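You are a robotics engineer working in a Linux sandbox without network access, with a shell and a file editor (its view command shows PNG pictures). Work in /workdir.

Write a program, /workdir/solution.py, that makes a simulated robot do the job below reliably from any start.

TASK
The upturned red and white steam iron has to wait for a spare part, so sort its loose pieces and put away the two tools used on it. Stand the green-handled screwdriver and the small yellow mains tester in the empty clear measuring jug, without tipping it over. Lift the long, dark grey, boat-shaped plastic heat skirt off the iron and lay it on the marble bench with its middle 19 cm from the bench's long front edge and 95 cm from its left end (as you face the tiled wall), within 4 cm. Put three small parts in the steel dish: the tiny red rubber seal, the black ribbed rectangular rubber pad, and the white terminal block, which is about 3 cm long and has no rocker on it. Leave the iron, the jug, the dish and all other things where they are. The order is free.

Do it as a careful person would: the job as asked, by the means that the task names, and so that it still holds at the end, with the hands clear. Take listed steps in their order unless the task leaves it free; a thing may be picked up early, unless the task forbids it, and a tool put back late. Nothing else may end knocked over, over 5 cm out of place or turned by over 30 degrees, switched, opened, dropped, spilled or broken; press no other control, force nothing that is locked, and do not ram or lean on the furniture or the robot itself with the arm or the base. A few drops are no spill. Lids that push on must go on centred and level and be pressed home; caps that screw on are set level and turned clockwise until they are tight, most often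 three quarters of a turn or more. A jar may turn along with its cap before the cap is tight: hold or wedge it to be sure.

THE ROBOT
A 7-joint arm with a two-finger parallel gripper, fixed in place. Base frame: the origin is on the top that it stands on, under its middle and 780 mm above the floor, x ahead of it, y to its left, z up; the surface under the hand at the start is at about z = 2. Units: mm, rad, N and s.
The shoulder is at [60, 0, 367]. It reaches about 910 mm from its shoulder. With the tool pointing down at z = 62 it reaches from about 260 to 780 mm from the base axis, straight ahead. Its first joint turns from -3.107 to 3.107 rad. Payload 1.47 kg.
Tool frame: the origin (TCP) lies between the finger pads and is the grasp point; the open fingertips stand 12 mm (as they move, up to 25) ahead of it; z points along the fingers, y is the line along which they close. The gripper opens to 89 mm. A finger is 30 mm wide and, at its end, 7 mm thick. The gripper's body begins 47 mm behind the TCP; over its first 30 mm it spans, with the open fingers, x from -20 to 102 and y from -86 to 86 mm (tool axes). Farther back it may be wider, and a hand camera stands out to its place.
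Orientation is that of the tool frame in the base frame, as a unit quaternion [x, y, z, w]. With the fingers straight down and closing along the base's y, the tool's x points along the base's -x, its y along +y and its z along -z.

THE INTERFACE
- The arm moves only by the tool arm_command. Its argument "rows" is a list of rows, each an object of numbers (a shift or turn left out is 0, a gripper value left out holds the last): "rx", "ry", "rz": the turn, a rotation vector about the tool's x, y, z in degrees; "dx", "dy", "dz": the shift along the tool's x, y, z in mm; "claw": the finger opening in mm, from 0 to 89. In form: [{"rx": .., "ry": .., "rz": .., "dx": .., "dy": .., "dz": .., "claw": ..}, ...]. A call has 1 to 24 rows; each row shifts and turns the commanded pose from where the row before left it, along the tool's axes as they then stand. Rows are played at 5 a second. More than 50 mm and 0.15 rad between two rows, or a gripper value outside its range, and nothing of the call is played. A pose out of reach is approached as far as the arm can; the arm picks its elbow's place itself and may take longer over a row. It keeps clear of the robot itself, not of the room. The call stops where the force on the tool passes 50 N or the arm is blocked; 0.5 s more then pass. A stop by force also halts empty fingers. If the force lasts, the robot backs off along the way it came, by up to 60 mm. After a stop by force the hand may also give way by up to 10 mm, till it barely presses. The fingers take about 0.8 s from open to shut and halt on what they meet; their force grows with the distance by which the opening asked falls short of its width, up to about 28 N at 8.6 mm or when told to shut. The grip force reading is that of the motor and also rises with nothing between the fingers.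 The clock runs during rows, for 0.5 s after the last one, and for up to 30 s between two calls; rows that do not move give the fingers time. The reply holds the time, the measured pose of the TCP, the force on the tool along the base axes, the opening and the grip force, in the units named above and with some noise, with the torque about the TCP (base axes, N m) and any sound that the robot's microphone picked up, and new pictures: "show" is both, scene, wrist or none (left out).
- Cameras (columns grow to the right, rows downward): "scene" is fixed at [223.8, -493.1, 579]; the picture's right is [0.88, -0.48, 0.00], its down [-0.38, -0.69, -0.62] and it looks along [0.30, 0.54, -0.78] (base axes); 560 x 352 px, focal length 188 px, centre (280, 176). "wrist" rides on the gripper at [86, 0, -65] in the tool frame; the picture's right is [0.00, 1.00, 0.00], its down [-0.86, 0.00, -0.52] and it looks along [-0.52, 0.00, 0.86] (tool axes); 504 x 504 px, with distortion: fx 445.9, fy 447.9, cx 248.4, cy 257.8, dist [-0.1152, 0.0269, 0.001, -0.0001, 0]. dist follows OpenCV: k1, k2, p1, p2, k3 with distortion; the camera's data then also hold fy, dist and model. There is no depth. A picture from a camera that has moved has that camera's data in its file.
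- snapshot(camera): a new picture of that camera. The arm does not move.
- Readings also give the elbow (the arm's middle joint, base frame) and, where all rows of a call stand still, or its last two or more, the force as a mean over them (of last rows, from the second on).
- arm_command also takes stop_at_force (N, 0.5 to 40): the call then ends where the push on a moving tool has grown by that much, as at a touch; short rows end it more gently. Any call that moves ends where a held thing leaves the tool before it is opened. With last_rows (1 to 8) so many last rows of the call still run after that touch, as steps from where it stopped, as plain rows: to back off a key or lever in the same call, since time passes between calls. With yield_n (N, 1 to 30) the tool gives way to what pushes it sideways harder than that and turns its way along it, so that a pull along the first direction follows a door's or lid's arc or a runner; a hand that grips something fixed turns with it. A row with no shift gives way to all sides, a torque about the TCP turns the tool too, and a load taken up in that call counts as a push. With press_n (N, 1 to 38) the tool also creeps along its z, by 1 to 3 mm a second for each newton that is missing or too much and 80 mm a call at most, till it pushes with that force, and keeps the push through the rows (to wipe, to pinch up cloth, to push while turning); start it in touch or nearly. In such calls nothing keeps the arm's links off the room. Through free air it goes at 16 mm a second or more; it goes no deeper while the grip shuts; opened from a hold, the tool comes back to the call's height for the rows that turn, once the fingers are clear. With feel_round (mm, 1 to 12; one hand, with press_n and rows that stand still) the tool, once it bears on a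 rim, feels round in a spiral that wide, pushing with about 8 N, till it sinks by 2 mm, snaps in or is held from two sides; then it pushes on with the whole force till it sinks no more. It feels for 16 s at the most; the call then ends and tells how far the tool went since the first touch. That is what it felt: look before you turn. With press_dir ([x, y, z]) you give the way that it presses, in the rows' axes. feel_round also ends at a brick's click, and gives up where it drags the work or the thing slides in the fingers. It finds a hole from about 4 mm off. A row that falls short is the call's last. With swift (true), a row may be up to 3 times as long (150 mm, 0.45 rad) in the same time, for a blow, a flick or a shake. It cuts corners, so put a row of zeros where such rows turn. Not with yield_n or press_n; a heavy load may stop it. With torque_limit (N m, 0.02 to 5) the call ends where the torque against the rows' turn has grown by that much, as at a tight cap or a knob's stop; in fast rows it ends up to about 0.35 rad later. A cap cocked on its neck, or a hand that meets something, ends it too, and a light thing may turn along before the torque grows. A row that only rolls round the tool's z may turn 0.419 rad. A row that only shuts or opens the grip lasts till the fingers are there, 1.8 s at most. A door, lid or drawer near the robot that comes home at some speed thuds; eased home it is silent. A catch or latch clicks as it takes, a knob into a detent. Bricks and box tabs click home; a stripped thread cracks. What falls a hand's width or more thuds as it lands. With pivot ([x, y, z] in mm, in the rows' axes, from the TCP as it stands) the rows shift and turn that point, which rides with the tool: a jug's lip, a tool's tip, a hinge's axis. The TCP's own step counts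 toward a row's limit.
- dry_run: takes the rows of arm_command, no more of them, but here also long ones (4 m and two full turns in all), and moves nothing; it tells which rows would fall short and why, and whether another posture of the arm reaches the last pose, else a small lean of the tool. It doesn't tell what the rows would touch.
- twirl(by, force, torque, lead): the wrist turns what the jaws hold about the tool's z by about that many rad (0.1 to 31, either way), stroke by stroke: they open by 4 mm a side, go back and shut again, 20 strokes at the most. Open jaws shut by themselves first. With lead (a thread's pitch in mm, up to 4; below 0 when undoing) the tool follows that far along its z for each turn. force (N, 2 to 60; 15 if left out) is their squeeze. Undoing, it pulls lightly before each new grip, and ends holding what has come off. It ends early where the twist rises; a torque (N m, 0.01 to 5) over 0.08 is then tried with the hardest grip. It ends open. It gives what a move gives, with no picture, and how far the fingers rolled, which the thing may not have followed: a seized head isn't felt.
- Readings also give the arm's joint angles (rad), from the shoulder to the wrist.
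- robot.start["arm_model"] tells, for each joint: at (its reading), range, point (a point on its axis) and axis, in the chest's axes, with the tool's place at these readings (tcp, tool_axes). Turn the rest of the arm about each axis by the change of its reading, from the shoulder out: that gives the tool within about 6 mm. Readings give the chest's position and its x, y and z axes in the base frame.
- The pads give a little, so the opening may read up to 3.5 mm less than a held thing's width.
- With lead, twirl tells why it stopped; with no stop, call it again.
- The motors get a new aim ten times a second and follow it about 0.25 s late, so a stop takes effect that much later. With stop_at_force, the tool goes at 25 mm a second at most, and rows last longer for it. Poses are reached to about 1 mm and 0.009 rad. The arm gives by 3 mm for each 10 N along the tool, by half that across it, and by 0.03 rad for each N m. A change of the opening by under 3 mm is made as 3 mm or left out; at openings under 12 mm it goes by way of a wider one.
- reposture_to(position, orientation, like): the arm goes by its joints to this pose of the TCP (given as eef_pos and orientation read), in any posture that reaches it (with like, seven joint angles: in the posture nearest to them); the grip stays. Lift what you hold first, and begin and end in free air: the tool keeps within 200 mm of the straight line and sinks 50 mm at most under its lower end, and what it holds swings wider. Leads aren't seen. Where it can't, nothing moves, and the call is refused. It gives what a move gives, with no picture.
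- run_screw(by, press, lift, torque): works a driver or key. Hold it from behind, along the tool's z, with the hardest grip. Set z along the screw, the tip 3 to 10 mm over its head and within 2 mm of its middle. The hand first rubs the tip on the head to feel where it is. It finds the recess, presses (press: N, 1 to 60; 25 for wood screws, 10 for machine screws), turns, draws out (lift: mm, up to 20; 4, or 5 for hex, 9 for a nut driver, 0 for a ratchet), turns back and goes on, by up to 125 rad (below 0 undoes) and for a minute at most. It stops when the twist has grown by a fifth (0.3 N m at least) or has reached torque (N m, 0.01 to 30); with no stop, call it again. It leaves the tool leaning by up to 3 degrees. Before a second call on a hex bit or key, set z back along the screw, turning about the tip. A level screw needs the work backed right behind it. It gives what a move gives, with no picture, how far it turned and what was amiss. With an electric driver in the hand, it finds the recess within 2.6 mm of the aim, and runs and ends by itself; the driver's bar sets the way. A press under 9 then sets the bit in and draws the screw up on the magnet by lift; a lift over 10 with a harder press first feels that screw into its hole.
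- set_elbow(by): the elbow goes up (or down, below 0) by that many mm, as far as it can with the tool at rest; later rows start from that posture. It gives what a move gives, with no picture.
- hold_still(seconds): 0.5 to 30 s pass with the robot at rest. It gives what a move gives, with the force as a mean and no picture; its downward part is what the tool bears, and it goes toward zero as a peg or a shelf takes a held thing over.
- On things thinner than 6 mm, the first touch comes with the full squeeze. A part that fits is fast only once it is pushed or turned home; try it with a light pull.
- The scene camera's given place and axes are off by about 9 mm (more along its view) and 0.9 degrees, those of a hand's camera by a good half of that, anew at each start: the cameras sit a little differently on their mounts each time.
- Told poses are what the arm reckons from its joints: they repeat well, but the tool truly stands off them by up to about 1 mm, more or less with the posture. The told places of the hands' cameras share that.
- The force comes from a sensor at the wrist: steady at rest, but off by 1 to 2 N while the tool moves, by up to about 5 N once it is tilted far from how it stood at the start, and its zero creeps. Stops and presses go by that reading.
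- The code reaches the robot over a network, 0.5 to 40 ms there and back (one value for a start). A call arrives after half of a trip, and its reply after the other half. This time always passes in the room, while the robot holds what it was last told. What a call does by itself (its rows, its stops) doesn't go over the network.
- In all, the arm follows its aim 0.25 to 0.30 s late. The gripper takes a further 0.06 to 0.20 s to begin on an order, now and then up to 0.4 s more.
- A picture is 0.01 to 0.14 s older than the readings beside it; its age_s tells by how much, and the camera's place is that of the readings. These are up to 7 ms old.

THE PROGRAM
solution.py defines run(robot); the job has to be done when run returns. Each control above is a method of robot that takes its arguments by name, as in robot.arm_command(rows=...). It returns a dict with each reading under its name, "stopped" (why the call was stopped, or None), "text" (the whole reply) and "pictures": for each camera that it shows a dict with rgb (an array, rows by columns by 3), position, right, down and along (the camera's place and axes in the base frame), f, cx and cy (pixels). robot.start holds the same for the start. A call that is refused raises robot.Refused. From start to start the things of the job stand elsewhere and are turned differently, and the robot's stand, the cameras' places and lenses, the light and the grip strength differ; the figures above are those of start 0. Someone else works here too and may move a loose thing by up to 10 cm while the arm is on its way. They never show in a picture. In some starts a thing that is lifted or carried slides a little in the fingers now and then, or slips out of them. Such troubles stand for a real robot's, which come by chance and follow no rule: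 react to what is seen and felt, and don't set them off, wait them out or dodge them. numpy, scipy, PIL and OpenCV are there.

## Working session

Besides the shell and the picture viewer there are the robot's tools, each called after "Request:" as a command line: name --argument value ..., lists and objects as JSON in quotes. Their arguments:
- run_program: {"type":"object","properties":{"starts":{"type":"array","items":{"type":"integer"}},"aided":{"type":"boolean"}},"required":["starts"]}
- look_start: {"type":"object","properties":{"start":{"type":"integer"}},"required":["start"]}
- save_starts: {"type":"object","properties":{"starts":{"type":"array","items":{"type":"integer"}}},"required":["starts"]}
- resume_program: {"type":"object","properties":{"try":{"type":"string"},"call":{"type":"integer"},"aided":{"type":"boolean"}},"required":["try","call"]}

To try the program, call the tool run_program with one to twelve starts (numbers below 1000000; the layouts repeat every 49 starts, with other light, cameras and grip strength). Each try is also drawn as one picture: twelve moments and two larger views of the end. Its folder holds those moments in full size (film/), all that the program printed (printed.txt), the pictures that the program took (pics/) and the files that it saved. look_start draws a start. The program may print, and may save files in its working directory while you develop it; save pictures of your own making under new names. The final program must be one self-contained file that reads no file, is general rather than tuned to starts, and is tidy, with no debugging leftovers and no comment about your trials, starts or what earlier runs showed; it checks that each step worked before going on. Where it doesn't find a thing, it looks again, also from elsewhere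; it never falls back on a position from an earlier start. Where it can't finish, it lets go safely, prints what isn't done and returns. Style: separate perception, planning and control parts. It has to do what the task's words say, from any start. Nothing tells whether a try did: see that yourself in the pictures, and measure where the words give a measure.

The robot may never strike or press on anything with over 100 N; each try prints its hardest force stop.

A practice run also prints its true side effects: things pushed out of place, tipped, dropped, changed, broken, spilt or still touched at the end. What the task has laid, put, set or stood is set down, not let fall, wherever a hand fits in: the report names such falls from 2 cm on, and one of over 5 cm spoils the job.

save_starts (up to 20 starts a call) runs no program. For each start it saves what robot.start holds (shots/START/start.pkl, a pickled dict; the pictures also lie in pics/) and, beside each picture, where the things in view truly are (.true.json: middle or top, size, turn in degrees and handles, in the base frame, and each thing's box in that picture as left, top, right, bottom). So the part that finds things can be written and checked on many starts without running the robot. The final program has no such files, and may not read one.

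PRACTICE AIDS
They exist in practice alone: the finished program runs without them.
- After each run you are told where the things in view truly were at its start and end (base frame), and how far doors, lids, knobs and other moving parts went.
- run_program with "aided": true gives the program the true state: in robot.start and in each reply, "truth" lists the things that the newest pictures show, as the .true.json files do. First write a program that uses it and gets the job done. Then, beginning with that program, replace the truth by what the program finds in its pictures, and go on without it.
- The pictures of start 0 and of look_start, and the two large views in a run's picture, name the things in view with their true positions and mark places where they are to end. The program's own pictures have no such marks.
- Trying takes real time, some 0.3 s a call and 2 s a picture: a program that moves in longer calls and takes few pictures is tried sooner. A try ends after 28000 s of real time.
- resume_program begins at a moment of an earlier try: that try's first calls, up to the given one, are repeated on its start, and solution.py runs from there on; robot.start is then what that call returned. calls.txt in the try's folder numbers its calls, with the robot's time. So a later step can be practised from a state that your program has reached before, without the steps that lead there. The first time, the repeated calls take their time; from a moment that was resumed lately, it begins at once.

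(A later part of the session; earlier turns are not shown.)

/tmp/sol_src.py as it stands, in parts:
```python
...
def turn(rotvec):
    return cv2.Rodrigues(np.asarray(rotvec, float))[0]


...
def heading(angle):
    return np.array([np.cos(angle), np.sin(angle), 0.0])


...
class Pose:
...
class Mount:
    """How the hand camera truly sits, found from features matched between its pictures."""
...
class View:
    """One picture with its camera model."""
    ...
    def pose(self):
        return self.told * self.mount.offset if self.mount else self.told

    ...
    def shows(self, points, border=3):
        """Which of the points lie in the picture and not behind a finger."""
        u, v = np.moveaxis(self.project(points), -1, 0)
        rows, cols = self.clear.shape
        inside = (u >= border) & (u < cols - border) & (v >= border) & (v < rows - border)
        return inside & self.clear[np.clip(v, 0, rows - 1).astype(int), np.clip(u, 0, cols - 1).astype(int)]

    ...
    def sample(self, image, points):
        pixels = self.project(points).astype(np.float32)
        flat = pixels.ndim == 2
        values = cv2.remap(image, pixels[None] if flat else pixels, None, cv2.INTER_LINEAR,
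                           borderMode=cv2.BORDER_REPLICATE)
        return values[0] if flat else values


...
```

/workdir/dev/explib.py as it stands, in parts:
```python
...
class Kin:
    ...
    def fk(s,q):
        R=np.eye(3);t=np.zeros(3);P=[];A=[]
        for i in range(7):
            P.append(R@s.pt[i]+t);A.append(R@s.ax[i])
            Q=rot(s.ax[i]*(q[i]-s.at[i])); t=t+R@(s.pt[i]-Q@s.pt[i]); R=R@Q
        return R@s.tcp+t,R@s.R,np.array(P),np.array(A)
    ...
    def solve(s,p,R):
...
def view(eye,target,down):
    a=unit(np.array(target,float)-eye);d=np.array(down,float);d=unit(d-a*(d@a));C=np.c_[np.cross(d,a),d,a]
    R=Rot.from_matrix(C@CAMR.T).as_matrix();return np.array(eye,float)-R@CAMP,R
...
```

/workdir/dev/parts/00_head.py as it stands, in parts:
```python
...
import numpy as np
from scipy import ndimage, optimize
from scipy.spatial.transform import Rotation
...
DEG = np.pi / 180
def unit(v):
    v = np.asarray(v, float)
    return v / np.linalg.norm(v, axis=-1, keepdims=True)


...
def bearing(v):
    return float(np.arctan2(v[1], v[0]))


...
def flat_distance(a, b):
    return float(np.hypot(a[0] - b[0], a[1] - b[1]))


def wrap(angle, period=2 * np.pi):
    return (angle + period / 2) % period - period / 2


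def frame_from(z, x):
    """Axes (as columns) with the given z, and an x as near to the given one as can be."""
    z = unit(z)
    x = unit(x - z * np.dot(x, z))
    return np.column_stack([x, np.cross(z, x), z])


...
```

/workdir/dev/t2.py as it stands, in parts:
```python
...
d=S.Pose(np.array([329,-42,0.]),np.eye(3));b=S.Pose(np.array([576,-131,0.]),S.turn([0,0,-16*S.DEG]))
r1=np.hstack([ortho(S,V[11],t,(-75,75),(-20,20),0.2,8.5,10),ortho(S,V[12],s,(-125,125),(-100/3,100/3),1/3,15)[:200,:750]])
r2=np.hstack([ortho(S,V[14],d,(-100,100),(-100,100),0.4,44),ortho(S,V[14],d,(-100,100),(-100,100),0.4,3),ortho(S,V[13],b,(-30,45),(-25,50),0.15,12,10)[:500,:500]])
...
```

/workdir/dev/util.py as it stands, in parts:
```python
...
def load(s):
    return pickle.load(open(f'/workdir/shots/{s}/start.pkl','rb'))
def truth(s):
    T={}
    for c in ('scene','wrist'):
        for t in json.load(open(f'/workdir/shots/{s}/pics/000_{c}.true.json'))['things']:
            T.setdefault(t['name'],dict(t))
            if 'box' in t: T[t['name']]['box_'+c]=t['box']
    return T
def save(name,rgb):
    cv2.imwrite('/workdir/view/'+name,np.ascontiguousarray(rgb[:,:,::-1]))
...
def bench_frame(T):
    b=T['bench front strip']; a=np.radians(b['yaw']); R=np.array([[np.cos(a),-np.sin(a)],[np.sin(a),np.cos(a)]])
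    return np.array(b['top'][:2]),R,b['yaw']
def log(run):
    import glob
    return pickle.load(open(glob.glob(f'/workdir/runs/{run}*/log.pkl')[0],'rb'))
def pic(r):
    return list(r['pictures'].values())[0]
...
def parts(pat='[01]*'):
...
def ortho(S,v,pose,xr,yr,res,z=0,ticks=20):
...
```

View /workdir/view/a.png

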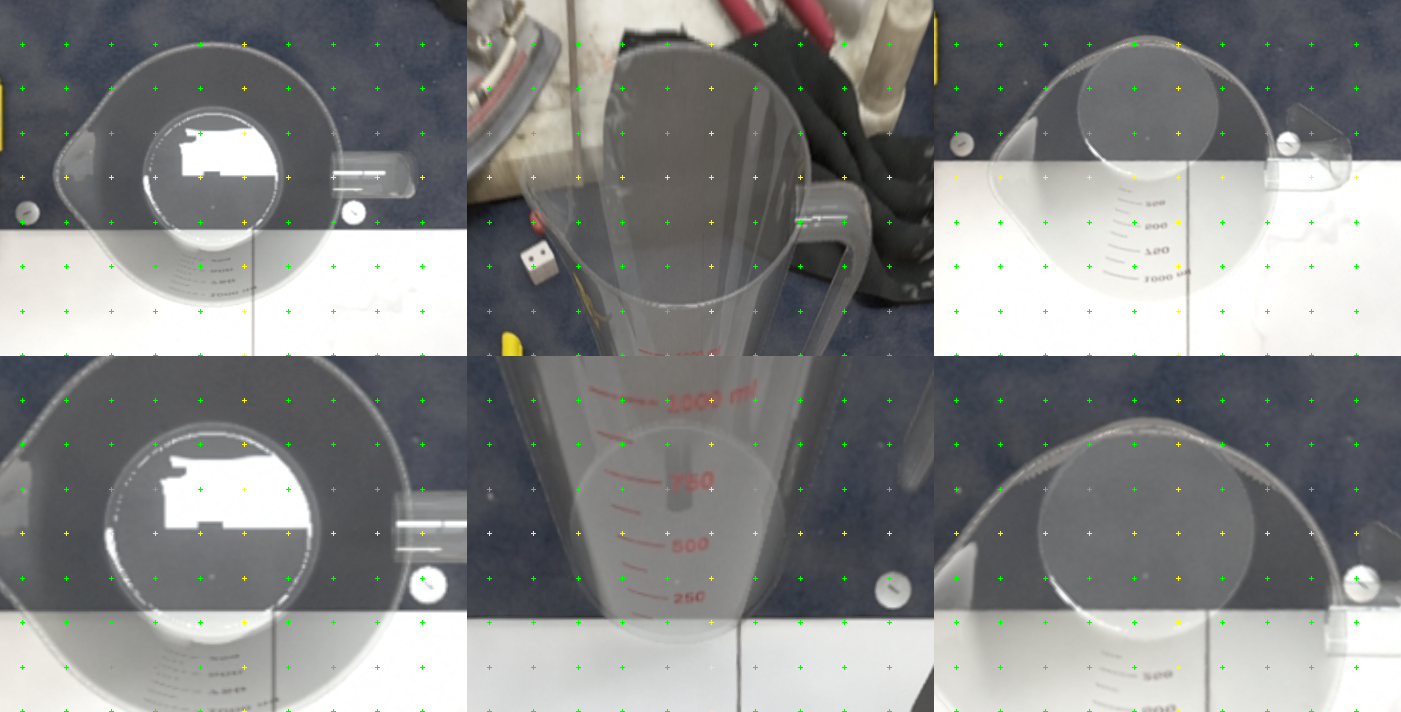

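View /workdir/view/b.png

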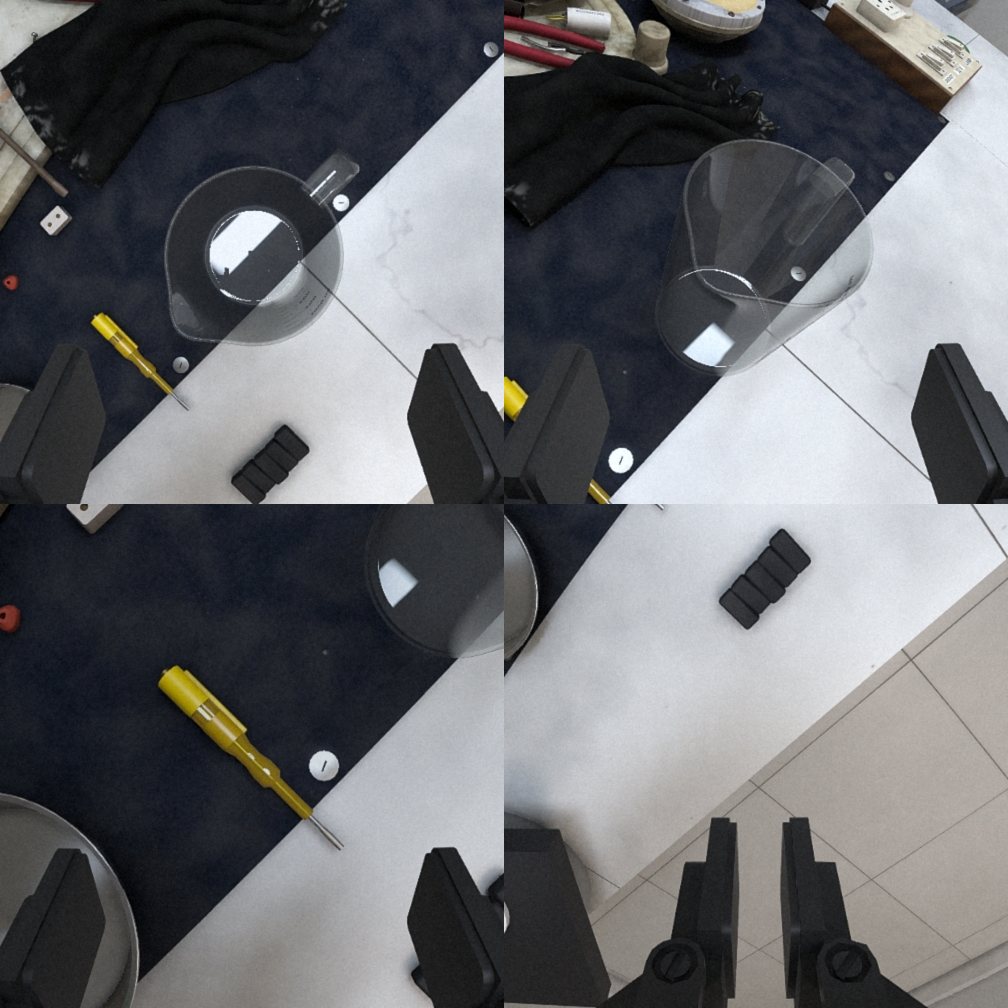

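View /workdir/view/c.png

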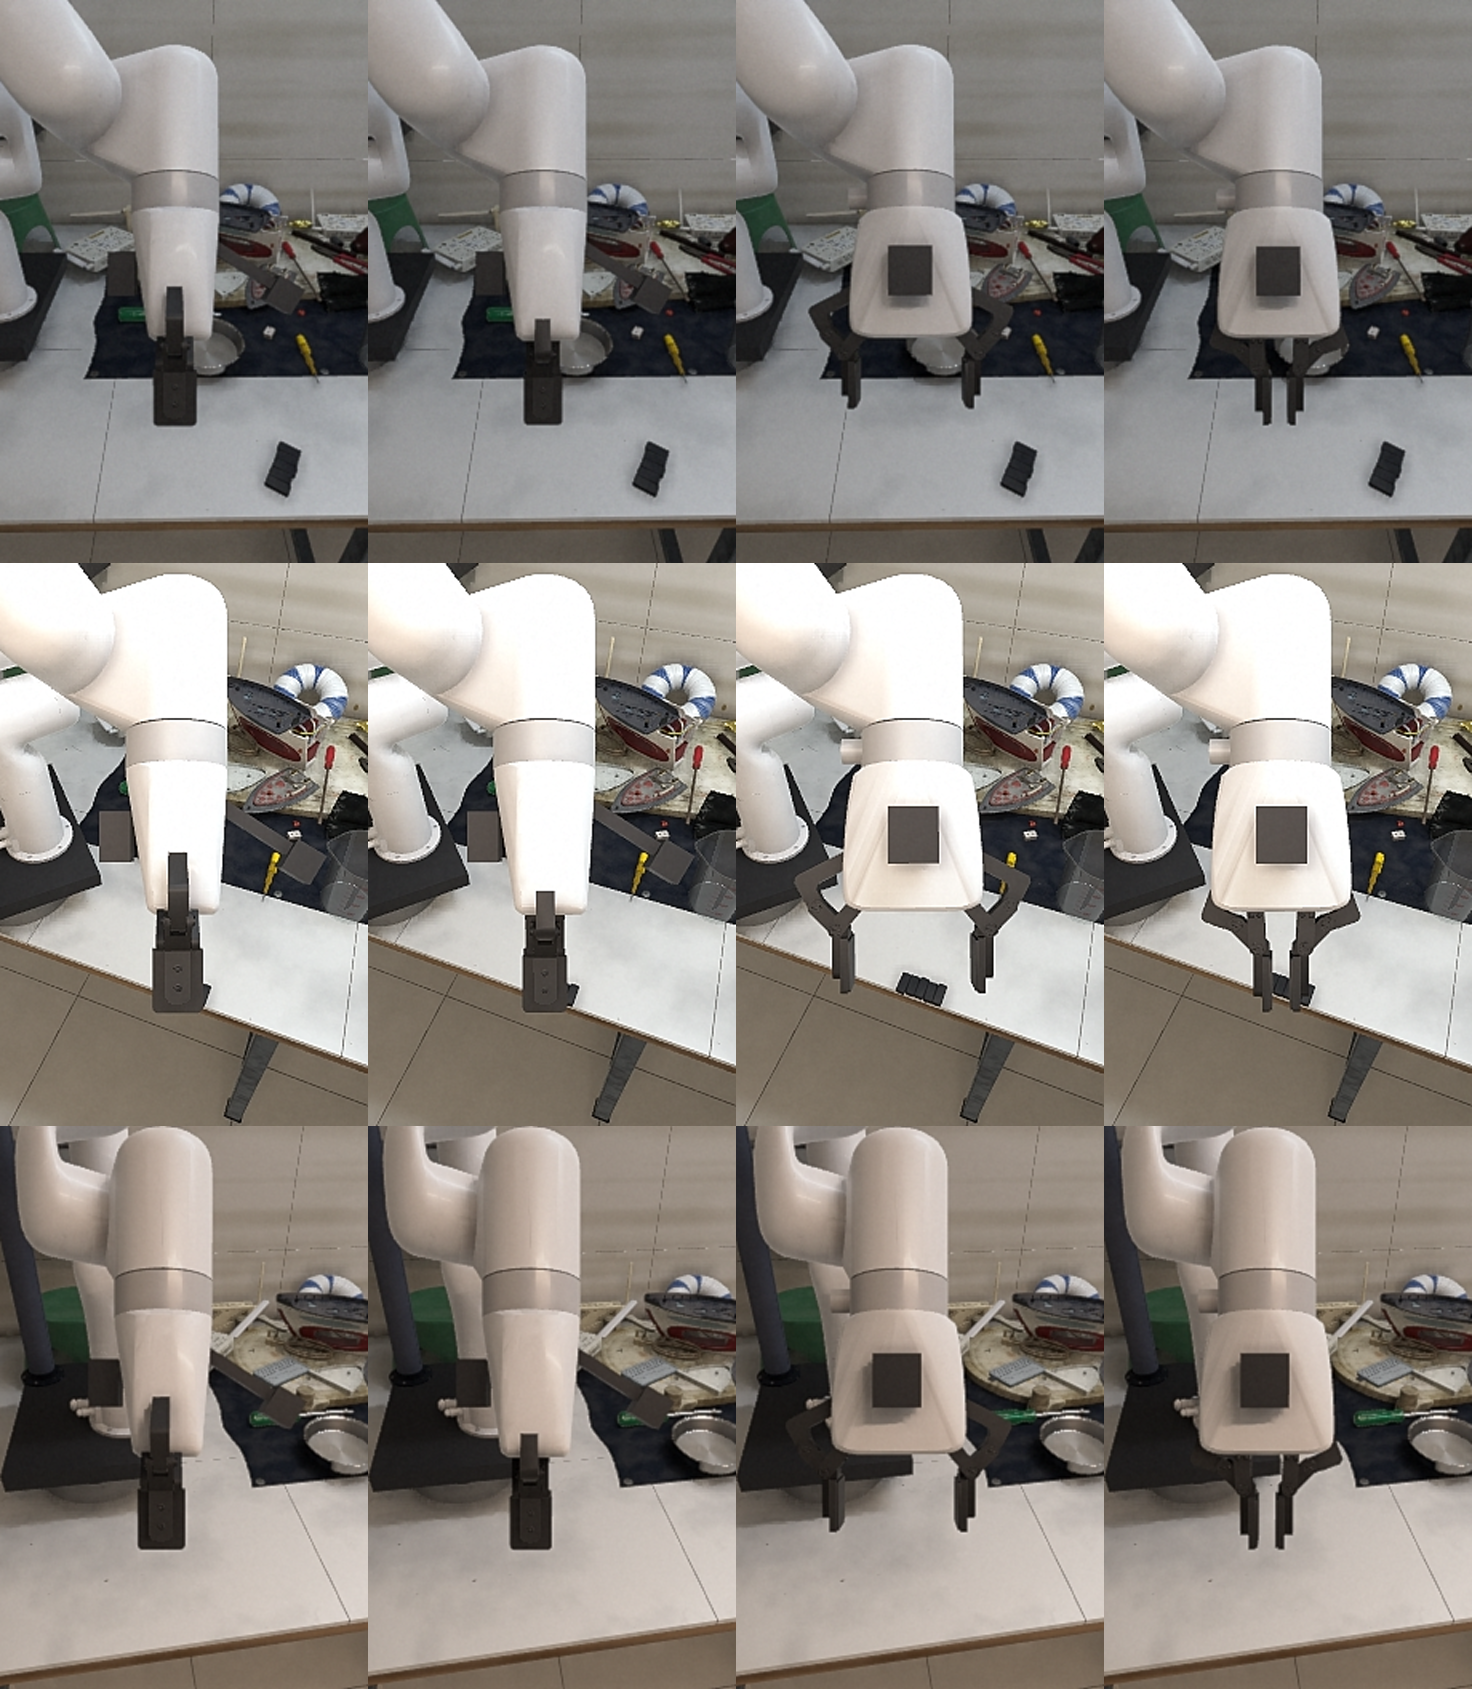

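```bash
cd /workdir/dev; rm ../view/*; sed -i 's/(-100\/3,100\/3)/(-34,34)/' t2.py; python3 t2.py >/dev/null; python3 -c "
import cv2,numpy as np
b=cv2.imread('../view/b.png');c=cv2.imread('../view/c.png');c=np.pad(c,((0,0),(0,150),(0,0)));cv2.imwrite('../view/d.png',np.vstack([c,b]))"
```

```text
(no output)
```

View /workdir/view/d.png

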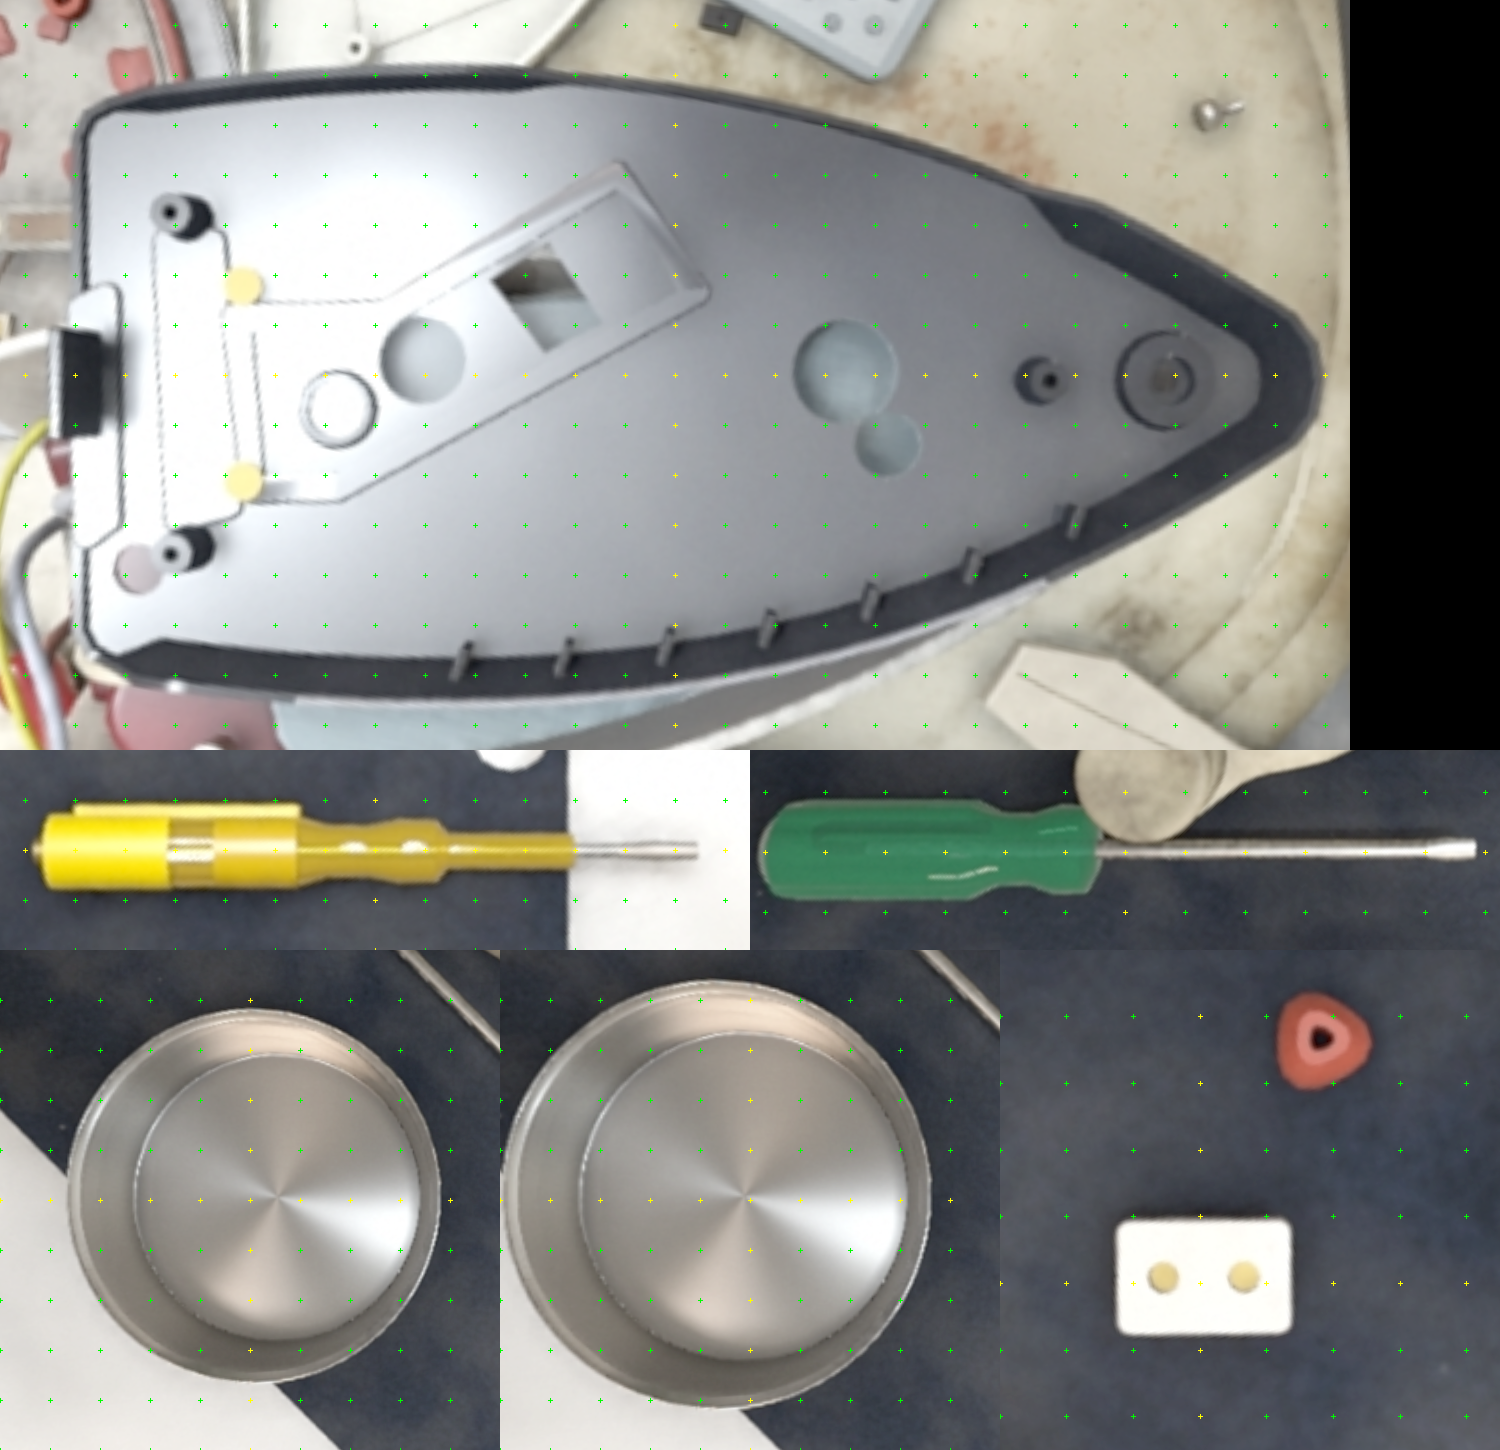

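```bash
cd /workdir/dev; rm ../view/*; cat > t3.py <<'E'
from util import *
import explib as E
S=parts()
k=E.Kin(load(8));np.set_printoptions(suppress=True,precision=2)
u=S.heading(-80*S.DEG);eye=np.array([60,0,560.])+430*u
p,R=E.view(eye,eye+u*np.tan(np.radians(15))-S.UP,-u);q=k.solve(p,R);print(q,k.fk(q)[2])
jug=np.array([569,-321,80.]);p,R=E.view(jug+[-150,150,240],jug,[0,0,-1]);q=k.solve(p,R);print(q,k.fk(q)[2])
print(k.fk(np.zeros(7)))
I=S.Pose(np.zeros(3),np.eye(3))
ims=[ortho(S,S.View(load(s)['pictures']['scene']),I,(-300,300),(-250,250),1.5,100,50) for s in (4,28,17)]
# bench mosaic
L=log('006_start8')+log('006_start16')+log('006_start6')
def mosaic(vs,B,z):
    acc=0;w=0
    xs=np.arange(-1150,450,1.3);ys=np.arange(850,-200,-1.3);X,Y=np.meshgrid(xs,ys)
    best=np.full(X.shape,-1.);out=np.zeros(X.shape+(3,),np.uint8)
    for v,B in vs:
        P=B(np.stack([X,Y,np.full_like(X,z)],-1));ok=v.shows(P);d=v.pose.p-P;c=d[...,2]/np.linalg.norm(d,axis=-1)*ok*(1 if v.mount else .5)
        m=(c>best)&ok;out[m]=v.sample(v.rgb,P)[m];best[m]=c[m]
    for x in range(-1100,450,100):
        for y in range(-200,850,100): cv2.drawMarker(out,(int((x+1150)/1.3),int((850-y)/1.3)),(0,255,0) if x and y else (255,0,0),0,7)
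    return out
vs=[]
for s in (8,16,6):
    o,R,y=bench_frame(truth(s));B=S.Pose(np.r_[o,0],S.turn([0,0,y*S.DEG]))
    vs+=[(S.View(pic(r),S.Mount()),B) for r in log(f'006_start{s}')[:7]]
m=mosaic(vs,B,0);a=np.hstack(ims);a=np.pad(a,((0,0),(0,m.shape[1]-a.shape[1]),(0,0)))
save('a.png',np.vstack([a,m]))
E
python3 t3.py
```

```text
[-1.4  -0.75 -0.    2.68  0.    0.41 -0.  ] [[  60.1    -0.08  366.8 ]
 [  60.1    -0.08  366.8 ]
 [  25.37  196.61  581.2 ]
 [  32.03  158.82  617.03]
 [  92.34 -183.89  569.4 ]
 [  92.34 -183.89  569.4 ]
 [ 113.65 -304.54  556.87]]
[ 0.36  0.69 -0.44  2.83  0.63 -1.33  0.43] [[ 60.1   -0.08 366.8 ]
 [ 60.1   -0.08 366.8 ]
 [234.56  65.2  592.99]
 [276.78  57.04 562.87]
 [240.83 -38.27 226.75]
 [240.83 -38.27 226.75]
 [343.5  -95.58 263.37]]
(array([ -40.9 ,   -0.06, 1249.16]), array([[-1.,  0., -0.],
       [-0., -1., -0.],
       [-0., -0.,  1.]]), array([[  60.1 ,   -0.08,  366.8 ],
       [  60.1 ,   -0.08,  366.8 ],
       [  60.13,   -0.12,  659.82],
       [ 112.62,   -0.08,  659.88],
       [  35.17,   -0.14, 1002.45],
       [  35.17,   -0.14, 1002.45],
       [ -40.83,   -0.1 , 1099.36]]), array([[ 0.,  0.,  1.],
       [-0.,  1.,  0.],
       [ 0.,  0.,  1.],
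       [-0.,  1., -0.],
       [ 0., -0.,  1.],
       [-0.,  1.,  0.],
       [-0., -0.,  1.]]))
```

View /workdir/view/a.png

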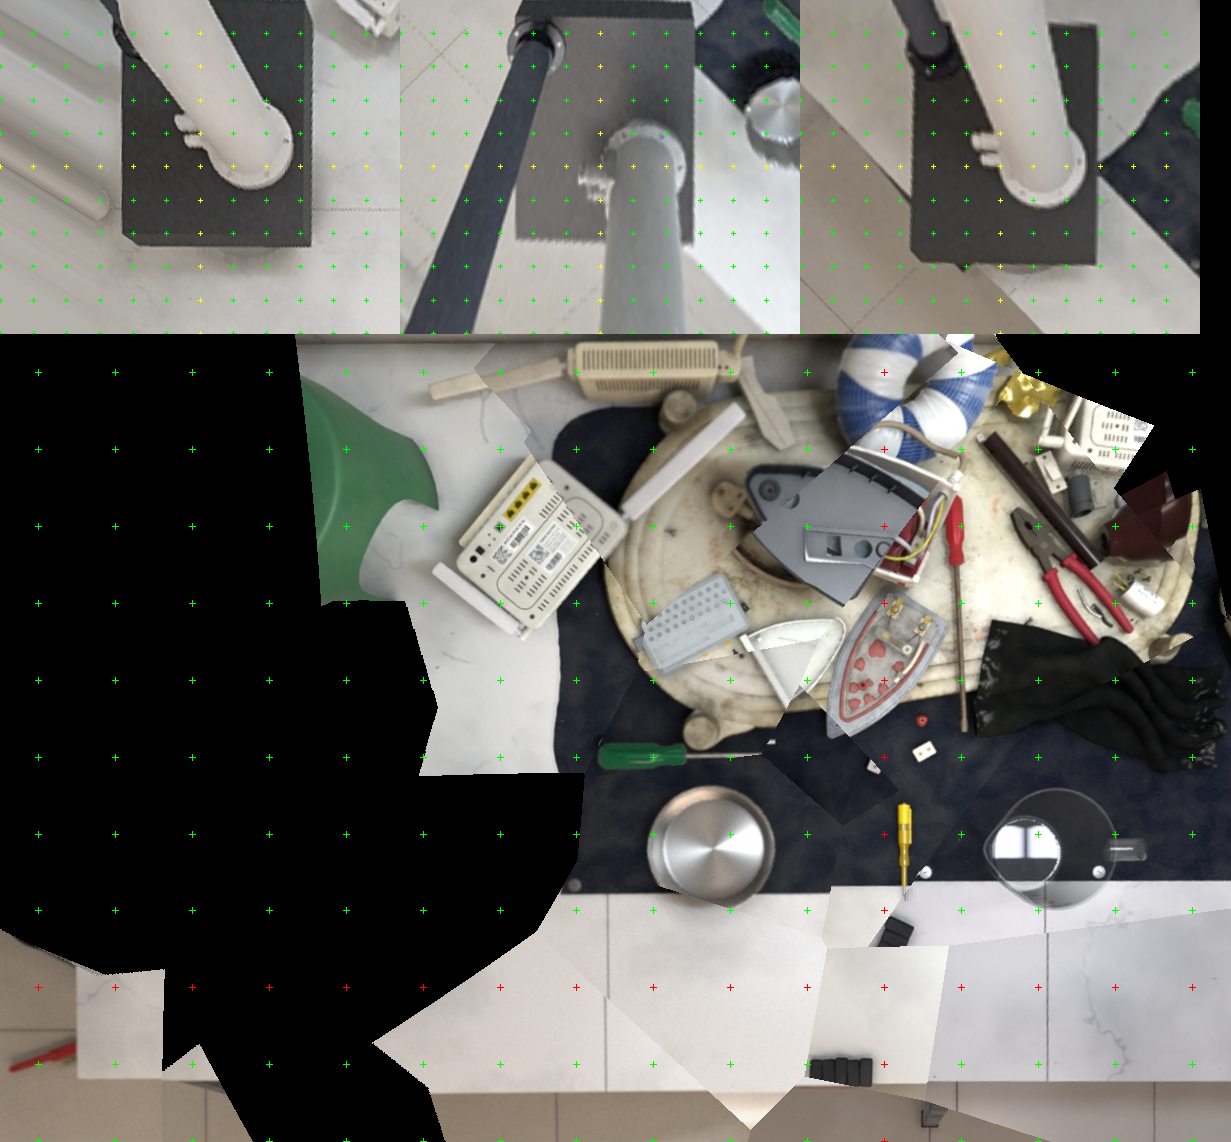

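```bash
cd /workdir/dev; cat > parts/05_models.py <<'E'
# ======================================================================================
# The hand and the things of the job, as shapes in their own frames
# ======================================================================================

HAND_CAMERA = Pose(np.array([86.0, 0.0, -65.0]), frame_from([-0.516, 0, 0.8566], [0, 1.0, 0]))
FINGER_WIDTH = 30.0
WIDE_OPEN = 89.0
MAT_TOP = 2.0


def fingertip_reach(opening):
    """How far the fingertips stand ahead of the TCP; they swing forward as they close."""
    return float(np.interp(opening, [0, 15, 30, 45, 60, 75, 89], [25, 25, 24.3, 22.8, 20.4, 16.8, 12]))


def box(x, y, z):
    """A box from its spans along the three axes: (pose of its middle, half sizes)."""
    spans = np.array([x, y, z], float)
    return Pose(spans.mean(1), np.eye(3)), np.abs(spans[:, 1] - spans[:, 0]) / 2


def finger_boxes(opening):
    tip, half = fingertip_reach(opening), opening / 2
    return [box((-15, 15), (side * half, side * (half + thick)), (tip - back, tip - front))
            for side in (-1, 1) for thick, front, back in ((7, 0, 10), (13, 10, 46))]


def palm_boxes(opening):
    knuckle = 56 + opening / 3
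    slant = turn([0, -31 * DEG, 0])
    return [box((-10, 10), (-opening / 2 - 28, opening / 2 + 28), (-36, fingertip_reach(opening) - 48)),
            box((-9, 9), (-knuckle, knuckle), (-60 - opening / 3, -34 - opening / 6)),
            box((-26, 26), (-49, 49), (-85, -47)),
            box((-38, 38), (-52, 52), (-185, -85)),
            box((-58, -30), (-18, 18), (-122, -82)),
            (Pose(np.array([89.0, 0, -83]), slant), np.array([15.0, 22, 15])),
            box((30, 80), (-12, 12), (-120, -82))]


@dataclass(frozen=True)
class Part:
    """A small part: a block of this length, width and height, with its origin under its middle."""
    name: str
    size: tuple

    def boxes(self):
        length, width, height = self.size
        return [box((-length / 2, length / 2), (-width / 2, width / 2), (0, height))]


@dataclass(frozen=True)
class Tool:
    """A hand tool along its own x, from the handle's end (the origin) to the tip."""
    name: str
    length: float
    radius: float
    coloured: float
    sections: tuple
    grip_at: float
    leans: tuple

    def boxes(self):
        return [box((a, b), (-r, r), (-r, r)) for a, b, r in self.sections]


SEAL = Part("red rubber seal", (14.0, 14.0, 7.0))
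BLOCK = Part("white terminal block", (26.0, 17.0, 11.0))
PAD = Part("black rubber pad", (80.0, 36.0, 12.0))
TESTER = Tool("yellow mains tester", 131.0, 6.7, 106.0, ((0, 80, 7), (80, 131, 3)), 14.0, (45, 50, 40, 35, 30))
SCREWDRIVER = Tool("green screwdriver", 231.0, 14.5, 107.0, ((0, 107, 14), (107, 231, 3)), 45.0,
                   (35, 25, 45, 15, 5, 0))

DISH_RIM, DISH_FLOOR, DISH_HEIGHT = 74.5, 65.0, 42.0
JUG_RIM, JUG_FLOOR, JUG_HEIGHT = 59.5, 47.0, 145.0
JUG_SPOUT, JUG_HANDLE = 73.0, 100.0

# The skirt: origin under the middle of its length, x toward the nose, z up out of its tray.
SKIRT_OUTLINE = np.array([
    (-121, 0, 5), (-121, 52, 5), (-111, 58, 12), (-95, 61, 12), (-75, 62.5, 12), (-47, 63.5, 12),
    (-27, 63, 12), (0, 61, 5), (25, 55.5, 5), (46, 50, 5), (73, 40, 5), (84, 36, 14), (105, 24.5, 15),
    (122, 13.5, 17), (127.5, 0, 17), (122, -13, 17), (95, -29.5, 15), (74, -40, 14), (45, -51.5, 14),
    (19, -58.5, 14), (0, -61, 14), (-23, -63.5, 14), (-49, -64, 14), (-75, -63.5, 14), (-99, -62, 14),
    (-111, -60, 14), (-121, -53, 5)], float)
SKIRT_RINGS = ((35.3, 2.0, 2, 10.7), (44.0, -12.8, 2, 6.7), (-52.5, 4.5, 2, 8.8), (-70.3, -5.3, 4, 7.5),
               (101.5, 0.3, 6, 10.2), (-88.7, 19.8, 7, 4.0), (-88.7, -20.3, 7, 4.0))
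SKIRT_FLOOR = 2.5
SKIRT_BOXES = [box((-127, 20), (-64, 64), (0, 18)), box((20, 75), (-56, 56), (0, 18)),
               box((75, 127), (-38, 38), (0, 20))]

SKIRT_FROM_FRONT, SKIRT_FROM_LEFT, SKIRT_TOLERANCE = 190.0, 950.0, 40.0


E
cat > parts/40_kinematics.py <<'E'
# ======================================================================================
# Planning: the arm's kinematics and what it has to keep clear of
# ======================================================================================

class Kinematics:
    """Forward and inverse kinematics, for many postures at once."""

    def __init__(self, start):
        model = start["arm_model"]
        chest = Pose(np.array(start["chest position"], float), np.array(start["chest axes"], float).T)
        self.rest = np.array(model["at"])
        self.points = chest(model["point"])
        self.axes = unit(model["axis"]) @ chest.R.T
        self.cross = np.array([np.cross(np.eye(3), axis) for axis in self.axes])
        self.tool = chest * Pose(np.array(model["tcp"], float), np.array(model["tool_axes"], float).T)
        self.shoulder = self.points[0]
        self.low, self.high = np.array(model["range"]).T + [[0.15], [-0.15]]
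        self.low[3], self.high[3] = 0.66, 2.9        # neither stretched straight nor folded shut
        self.low[5], self.high[5] = -1.2, 2.3        # the hand stays off the forearm

    def forward(self, q):
        """TCP places, tool axes, joint points and joint axes of the postures q (n by 7)."""
        change = np.atleast_2d(q) - self.rest
        R, t = np.tile(np.eye(3), (len(change), 1, 1)), np.zeros((len(change), 3))
        points, axes = [], []
        for point, axis, K, angle in zip(self.points, self.axes, self.cross, change.T):
            points.append(R @ point + t)
            axes.append(R @ axis)
            R = R @ (np.eye(3) + np.sin(angle)[:, None, None] * K + (1 - np.cos(angle))[:, None, None] * (K @ K))
            t = points[-1] - R @ point
        return R @ self.tool.p + t, R @ self.tool.R, np.stack(points, 1), np.stack(axes, 1)

    def pose(self, q):
        p, R, _, _ = self.forward(q)
        return Pose(p[0], R[0])

    def descend(self, poses, seeds, upright=0.0, steps=40):
        """Damped least squares from the seeds; gives the postures and which of them arrived."""
        goal_p, goal_R = np.array([a.p for a in poses]), np.array([a.R for a in poses])
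        q = np.array(np.broadcast_to(seeds, (len(poses), 7)), float)
        for step in range(steps + 1):
            p, R, points, axes = self.forward(q)
            twist = Rotation.from_matrix(goal_R @ R.transpose(0, 2, 1)).as_rotvec()
            error = np.hstack([goal_p - p, 200 * twist])
            arrived = np.linalg.norm(error, axis=1) < 0.8
            if step == steps or (arrived.all() and not (upright and step < steps // 2)):
                return q, arrived
            J = np.concatenate([np.cross(axes, p[:, None] - points), 200 * axes], 2).transpose(0, 2, 1)
            wish = np.zeros_like(q)
            if step < steps // 2:
                wish[:, 2] = -upright * q[:, 2]
            for _ in range(2):
                gram = J @ J.transpose(0, 2, 1) + 60 * np.eye(6)
                rest = error - (J @ wish[..., None])[..., 0]
                dq = wish + (J.transpose(0, 2, 1) @ np.linalg.solve(gram, rest[..., None]))[..., 0]
                stuck = ((q <= self.low) & (dq < 0)) | ((q >= self.high) & (dq > 0))
                J = J * ~stuck[:, None, :]
            dq *= np.minimum(1, 0.45 / (np.abs(dq).max(1, keepdims=True) + 1e-9))
            q = np.clip(q + dq, self.low, self.high)

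    def may_reach(self, pose):
        """A quick test that the wrist can be within the arm's stretch of the shoulder."""
        flange = pose.p - 247 * pose.R[:, 2] - self.shoulder
        along = flange @ pose.R[:, 2]
        return np.hypot(along, np.sqrt(max(flange @ flange - along ** 2, 0)) - 76) < 645

    def postures(self, poses):
        """For each pose, the elbow-up postures that reach it."""
        found = [[] for _ in poses]
        index = [i for i, pose in enumerate(poses) if self.may_reach(pose)]
        seeds, owners = [], []
        for i in index:
            pose = poses[i]
            azimuth = bearing(pose.p - 200 * pose.R[:, 2] - self.shoulder)
            side = heading(azimuth + np.pi / 2)
            roll = np.arctan2(-pose.R[:, 0] @ side, -pose.R[:, 1] @ side)
            rolls = [roll] if abs(roll) < 2.0 else [2.7, -2.7]
            sway = np.clip(2 * pose.R[:, 2] @ side, -1.2, 1.2)
            for j5, j6, j7 in [(sway, 0.9, r) for r in rolls] + [(-sway, -0.6, r) for r in rolls] + [
                    (np.copysign(2.2, s), 0.7, wrap(roll - np.copysign(2.2, s))) for s in (-1, 1)]:
                seeds.append([azimuth, 0.3, 0, 1.7, j5, j6, j7])
                owners.append(i)
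        if seeds:
            solved, arrived = self.descend([poses[i] for i in owners], seeds, upright=0.3)
            for i, q, good in zip(owners, solved, arrived):
                if good and abs(q[2]) < 1.1 and all(np.abs(q - other).max() > 0.3 for other in found[i]):
                    found[i].append(q)
        return found

    def strain(self, q):
        """How awkward a posture is: near a limit, stretched, or with the elbow or wrist turned over."""
        margin = np.minimum(q - self.low, self.high - q)
        return float(np.sum(np.maximum(0, 1 - margin / 0.3) ** 2) + 0.5 * q[2] ** 2 + 0.08 * q[4] ** 2
                     + 0.5 * max(0.0, 0.3 - q[5]))


def ring(radius, z, spacing=6.0):
    angles = np.linspace(0, 2 * np.pi, max(6, int(2 * np.pi * radius / spacing)), endpoint=False)
    return np.column_stack([radius * np.cos(angles), radius * np.sin(angles), np.full(len(angles), z)])


def box_points(boxes, spacing=8.0):
    """Points all over the faces of the boxes."""
    out = []
    for pose, half in boxes:
        ticks = [np.linspace(-h, h, int(2 * h / spacing) + 2) for h in half]
        grid = np.stack(np.meshgrid(*ticks), -1).reshape(-1, 3)
        out.append(pose(grid[(np.abs(grid) >= half - 1e-6).any(1)]))
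    return np.vstack(out)


def placed(pose, boxes):
    return [(pose * own, half) for own, half in boxes]


def gap_to_points(boxes, points):
    """The least distance from any of the boxes to any of the points; below 0 inside a box."""
    gap = np.inf
    if len(points):
        for pose, half in boxes:
            beyond = np.abs((points - pose.p) @ pose.R) - half
            outside = np.sqrt((np.maximum(beyond, 0) ** 2).sum(1))
            gap = min(gap, float((outside + np.minimum(beyond.max(1), 0)).min()))
    return gap


def lowest(boxes):
    return min(float(pose.p[2] - np.abs(pose.R[2]) @ half) for pose, half in boxes)


def gap_to_segment(a, b, points):
    if not len(points):
        return np.inf
    share = np.clip((points - a) @ (b - a) / ((b - a) @ (b - a)), 0, 1)
    return float(np.sqrt(((points - a - share[:, None] * (b - a)) ** 2).sum(1).min()))


def dish_points(pose):
    return pose(np.vstack([ring(np.interp(z, [0, DISH_HEIGHT], [DISH_FLOOR, DISH_RIM]), z)
                           for z in np.linspace(4, DISH_HEIGHT, 5)]))


def jug_points(pose):
    wall = [ring(np.interp(z, [0, JUG_HEIGHT], [JUG_FLOOR, JUG_RIM]), z) for z in np.linspace(5, JUG_HEIGHT, 11)]
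    extras = box_points([box((JUG_RIM, JUG_HANDLE), (-11, 11), (30, 136)),
                         box((-JUG_SPOUT, -JUG_RIM), (-14, 14), (130, JUG_HEIGHT))], 12)
    return pose(np.vstack(wall + [extras]))


def own_stand_points():
    """The robot's base plate and column."""
    column = [ring(62, z, 20) + [60, 0, 0] for z in range(100, 440, 20)]
    return np.vstack(column + [box_points([box((-125, 150), (-125, 225), (40, 100))], 20)])


class Obstacles:
    """Points that the hand, its load and the arm have to keep clear of."""

    STAND = own_stand_points()
    POST = np.array([-95.0, 180.0])

    def __init__(self, clouds):
        self.points = np.vstack([np.empty((0, 3))] + list(clouds))
        self.tree = spatial.cKDTree(self.points)

    def near(self, centre, radius):
        return self.points[self.tree.query_ball_point(centre, radius)]

    def gap(self, boxes, within=60.0):
        """The boxes' clearance, told up to the given distance."""
        return min([within] + [gap_to_points([b], self.near(b[0].p, np.linalg.norm(b[1]) + within)) for b in boxes])

    def hand_gap(self, pose, opening, load=(), within=30.0):
        """Clearance of the hand and its load; for the palm also that from the bench and the stand."""
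        palm = placed(pose, palm_boxes(opening))
        front = placed(pose, finger_boxes(opening) + list(load))
        gap = min(self.gap(palm + front, within), lowest(palm) - 8)
        if np.hypot(pose.p[0], pose.p[1]) < 520:
            gap = min(gap, gap_to_points(palm + front, self.STAND) - 14)
        return gap

    def arm_gap(self, kinematics, q):
        """Clearance of the wrist and forearm from the things and the stand, and of the elbow from the post."""
        p, R, joints, _ = (a[0] for a in kinematics.forward(q))
        elbow, wrist, flange, back = joints[3], joints[4], joints[6], p - 255 * R[:, 2]
        points = self.near(wrist, 300)
        forearm = wrist + 0.6 * (elbow - wrist)
        links = ((flange, back, 42), (back, wrist, 48), (wrist, forearm, 55))
        gaps = [gap_to_segment(a, b, points) - r for a, b, r in links]
        gaps += [gap_to_segment(a, b, self.STAND) - r - 25 for a, b, r in links[:2]]
        gaps += [min(a[2], b[2]) - r - 10 for a, b, r in links]
        gaps += [flat_distance(joint, self.POST) - 145 for joint in (joints[2], elbow, wrist)]
        return min(gaps)


E
sed -i 's/from scipy import ndimage, optimize/from scipy import ndimage, optimize, spatial/' parts/00_head.py
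cat > t4.py <<'E'
from util import *
import time
S=parts('[0-4]*');np.set_printoptions(suppress=True,precision=2)
k=S.Kinematics(load(0))
rng=np.random.default_rng(0)
P=[]
for i in range(300):
    az=rng.uniform(-1,1);r=rng.uniform(250,850);t=rng.uniform(0,80)*S.DEG;ta=az+rng.uniform(-1.7,1.7)
    z=np.sin(t)*S.heading(ta)-np.cos(t)*S.UP
    P.append(S.Pose(np.array([60,0,rng.uniform(30,300)])+r*S.heading(az),S.frame_from(z,rng.normal(size=3))))
t=time.time();F=k.postures(P);print(time.time()-t,sum(map(k.may_reach,P)),sum(len(f)>0 for f in F),np.mean([len(f) for f in F]))
have=np.array([len(f)>0 for f in F])
extra=np.zeros(len(P),bool)
for j in range(25):
    sd=np.array([[S.bearing(p.p-k.shoulder),.3,0,1.7,rng.uniform(-2.8,2.8),rng.uniform(-1,2),rng.uniform(-2.8,2.8)] for p in P])
    q,ok=k.descend(P,sd,upright=.3);extra|=ok&(abs(q[:,2])<1.1)
print('random seeds find',extra.sum(),'missed',(extra&~have).sum())
for q in ([.3,.3,0,1.7,.5,.9,1.0],[0,.3,0,1.7,0,.9,1.0]):
    p=k.pose(np.array(q));side=S.heading(S.bearing(p.p-200*p.R[:,2]-k.shoulder)+np.pi/2);print(np.arctan2(-p.R[:,0]@side,-p.R[:,1]@side),p.R[:,2]@side)
E
python3 t4.py
```

```text
0.32022929191589355 266 260 1.7866666666666666
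random seeds find 258 missed 0
1.31829207366827 0.3779152769287455
1.0002104342407867 -0.00012842732187730383
```

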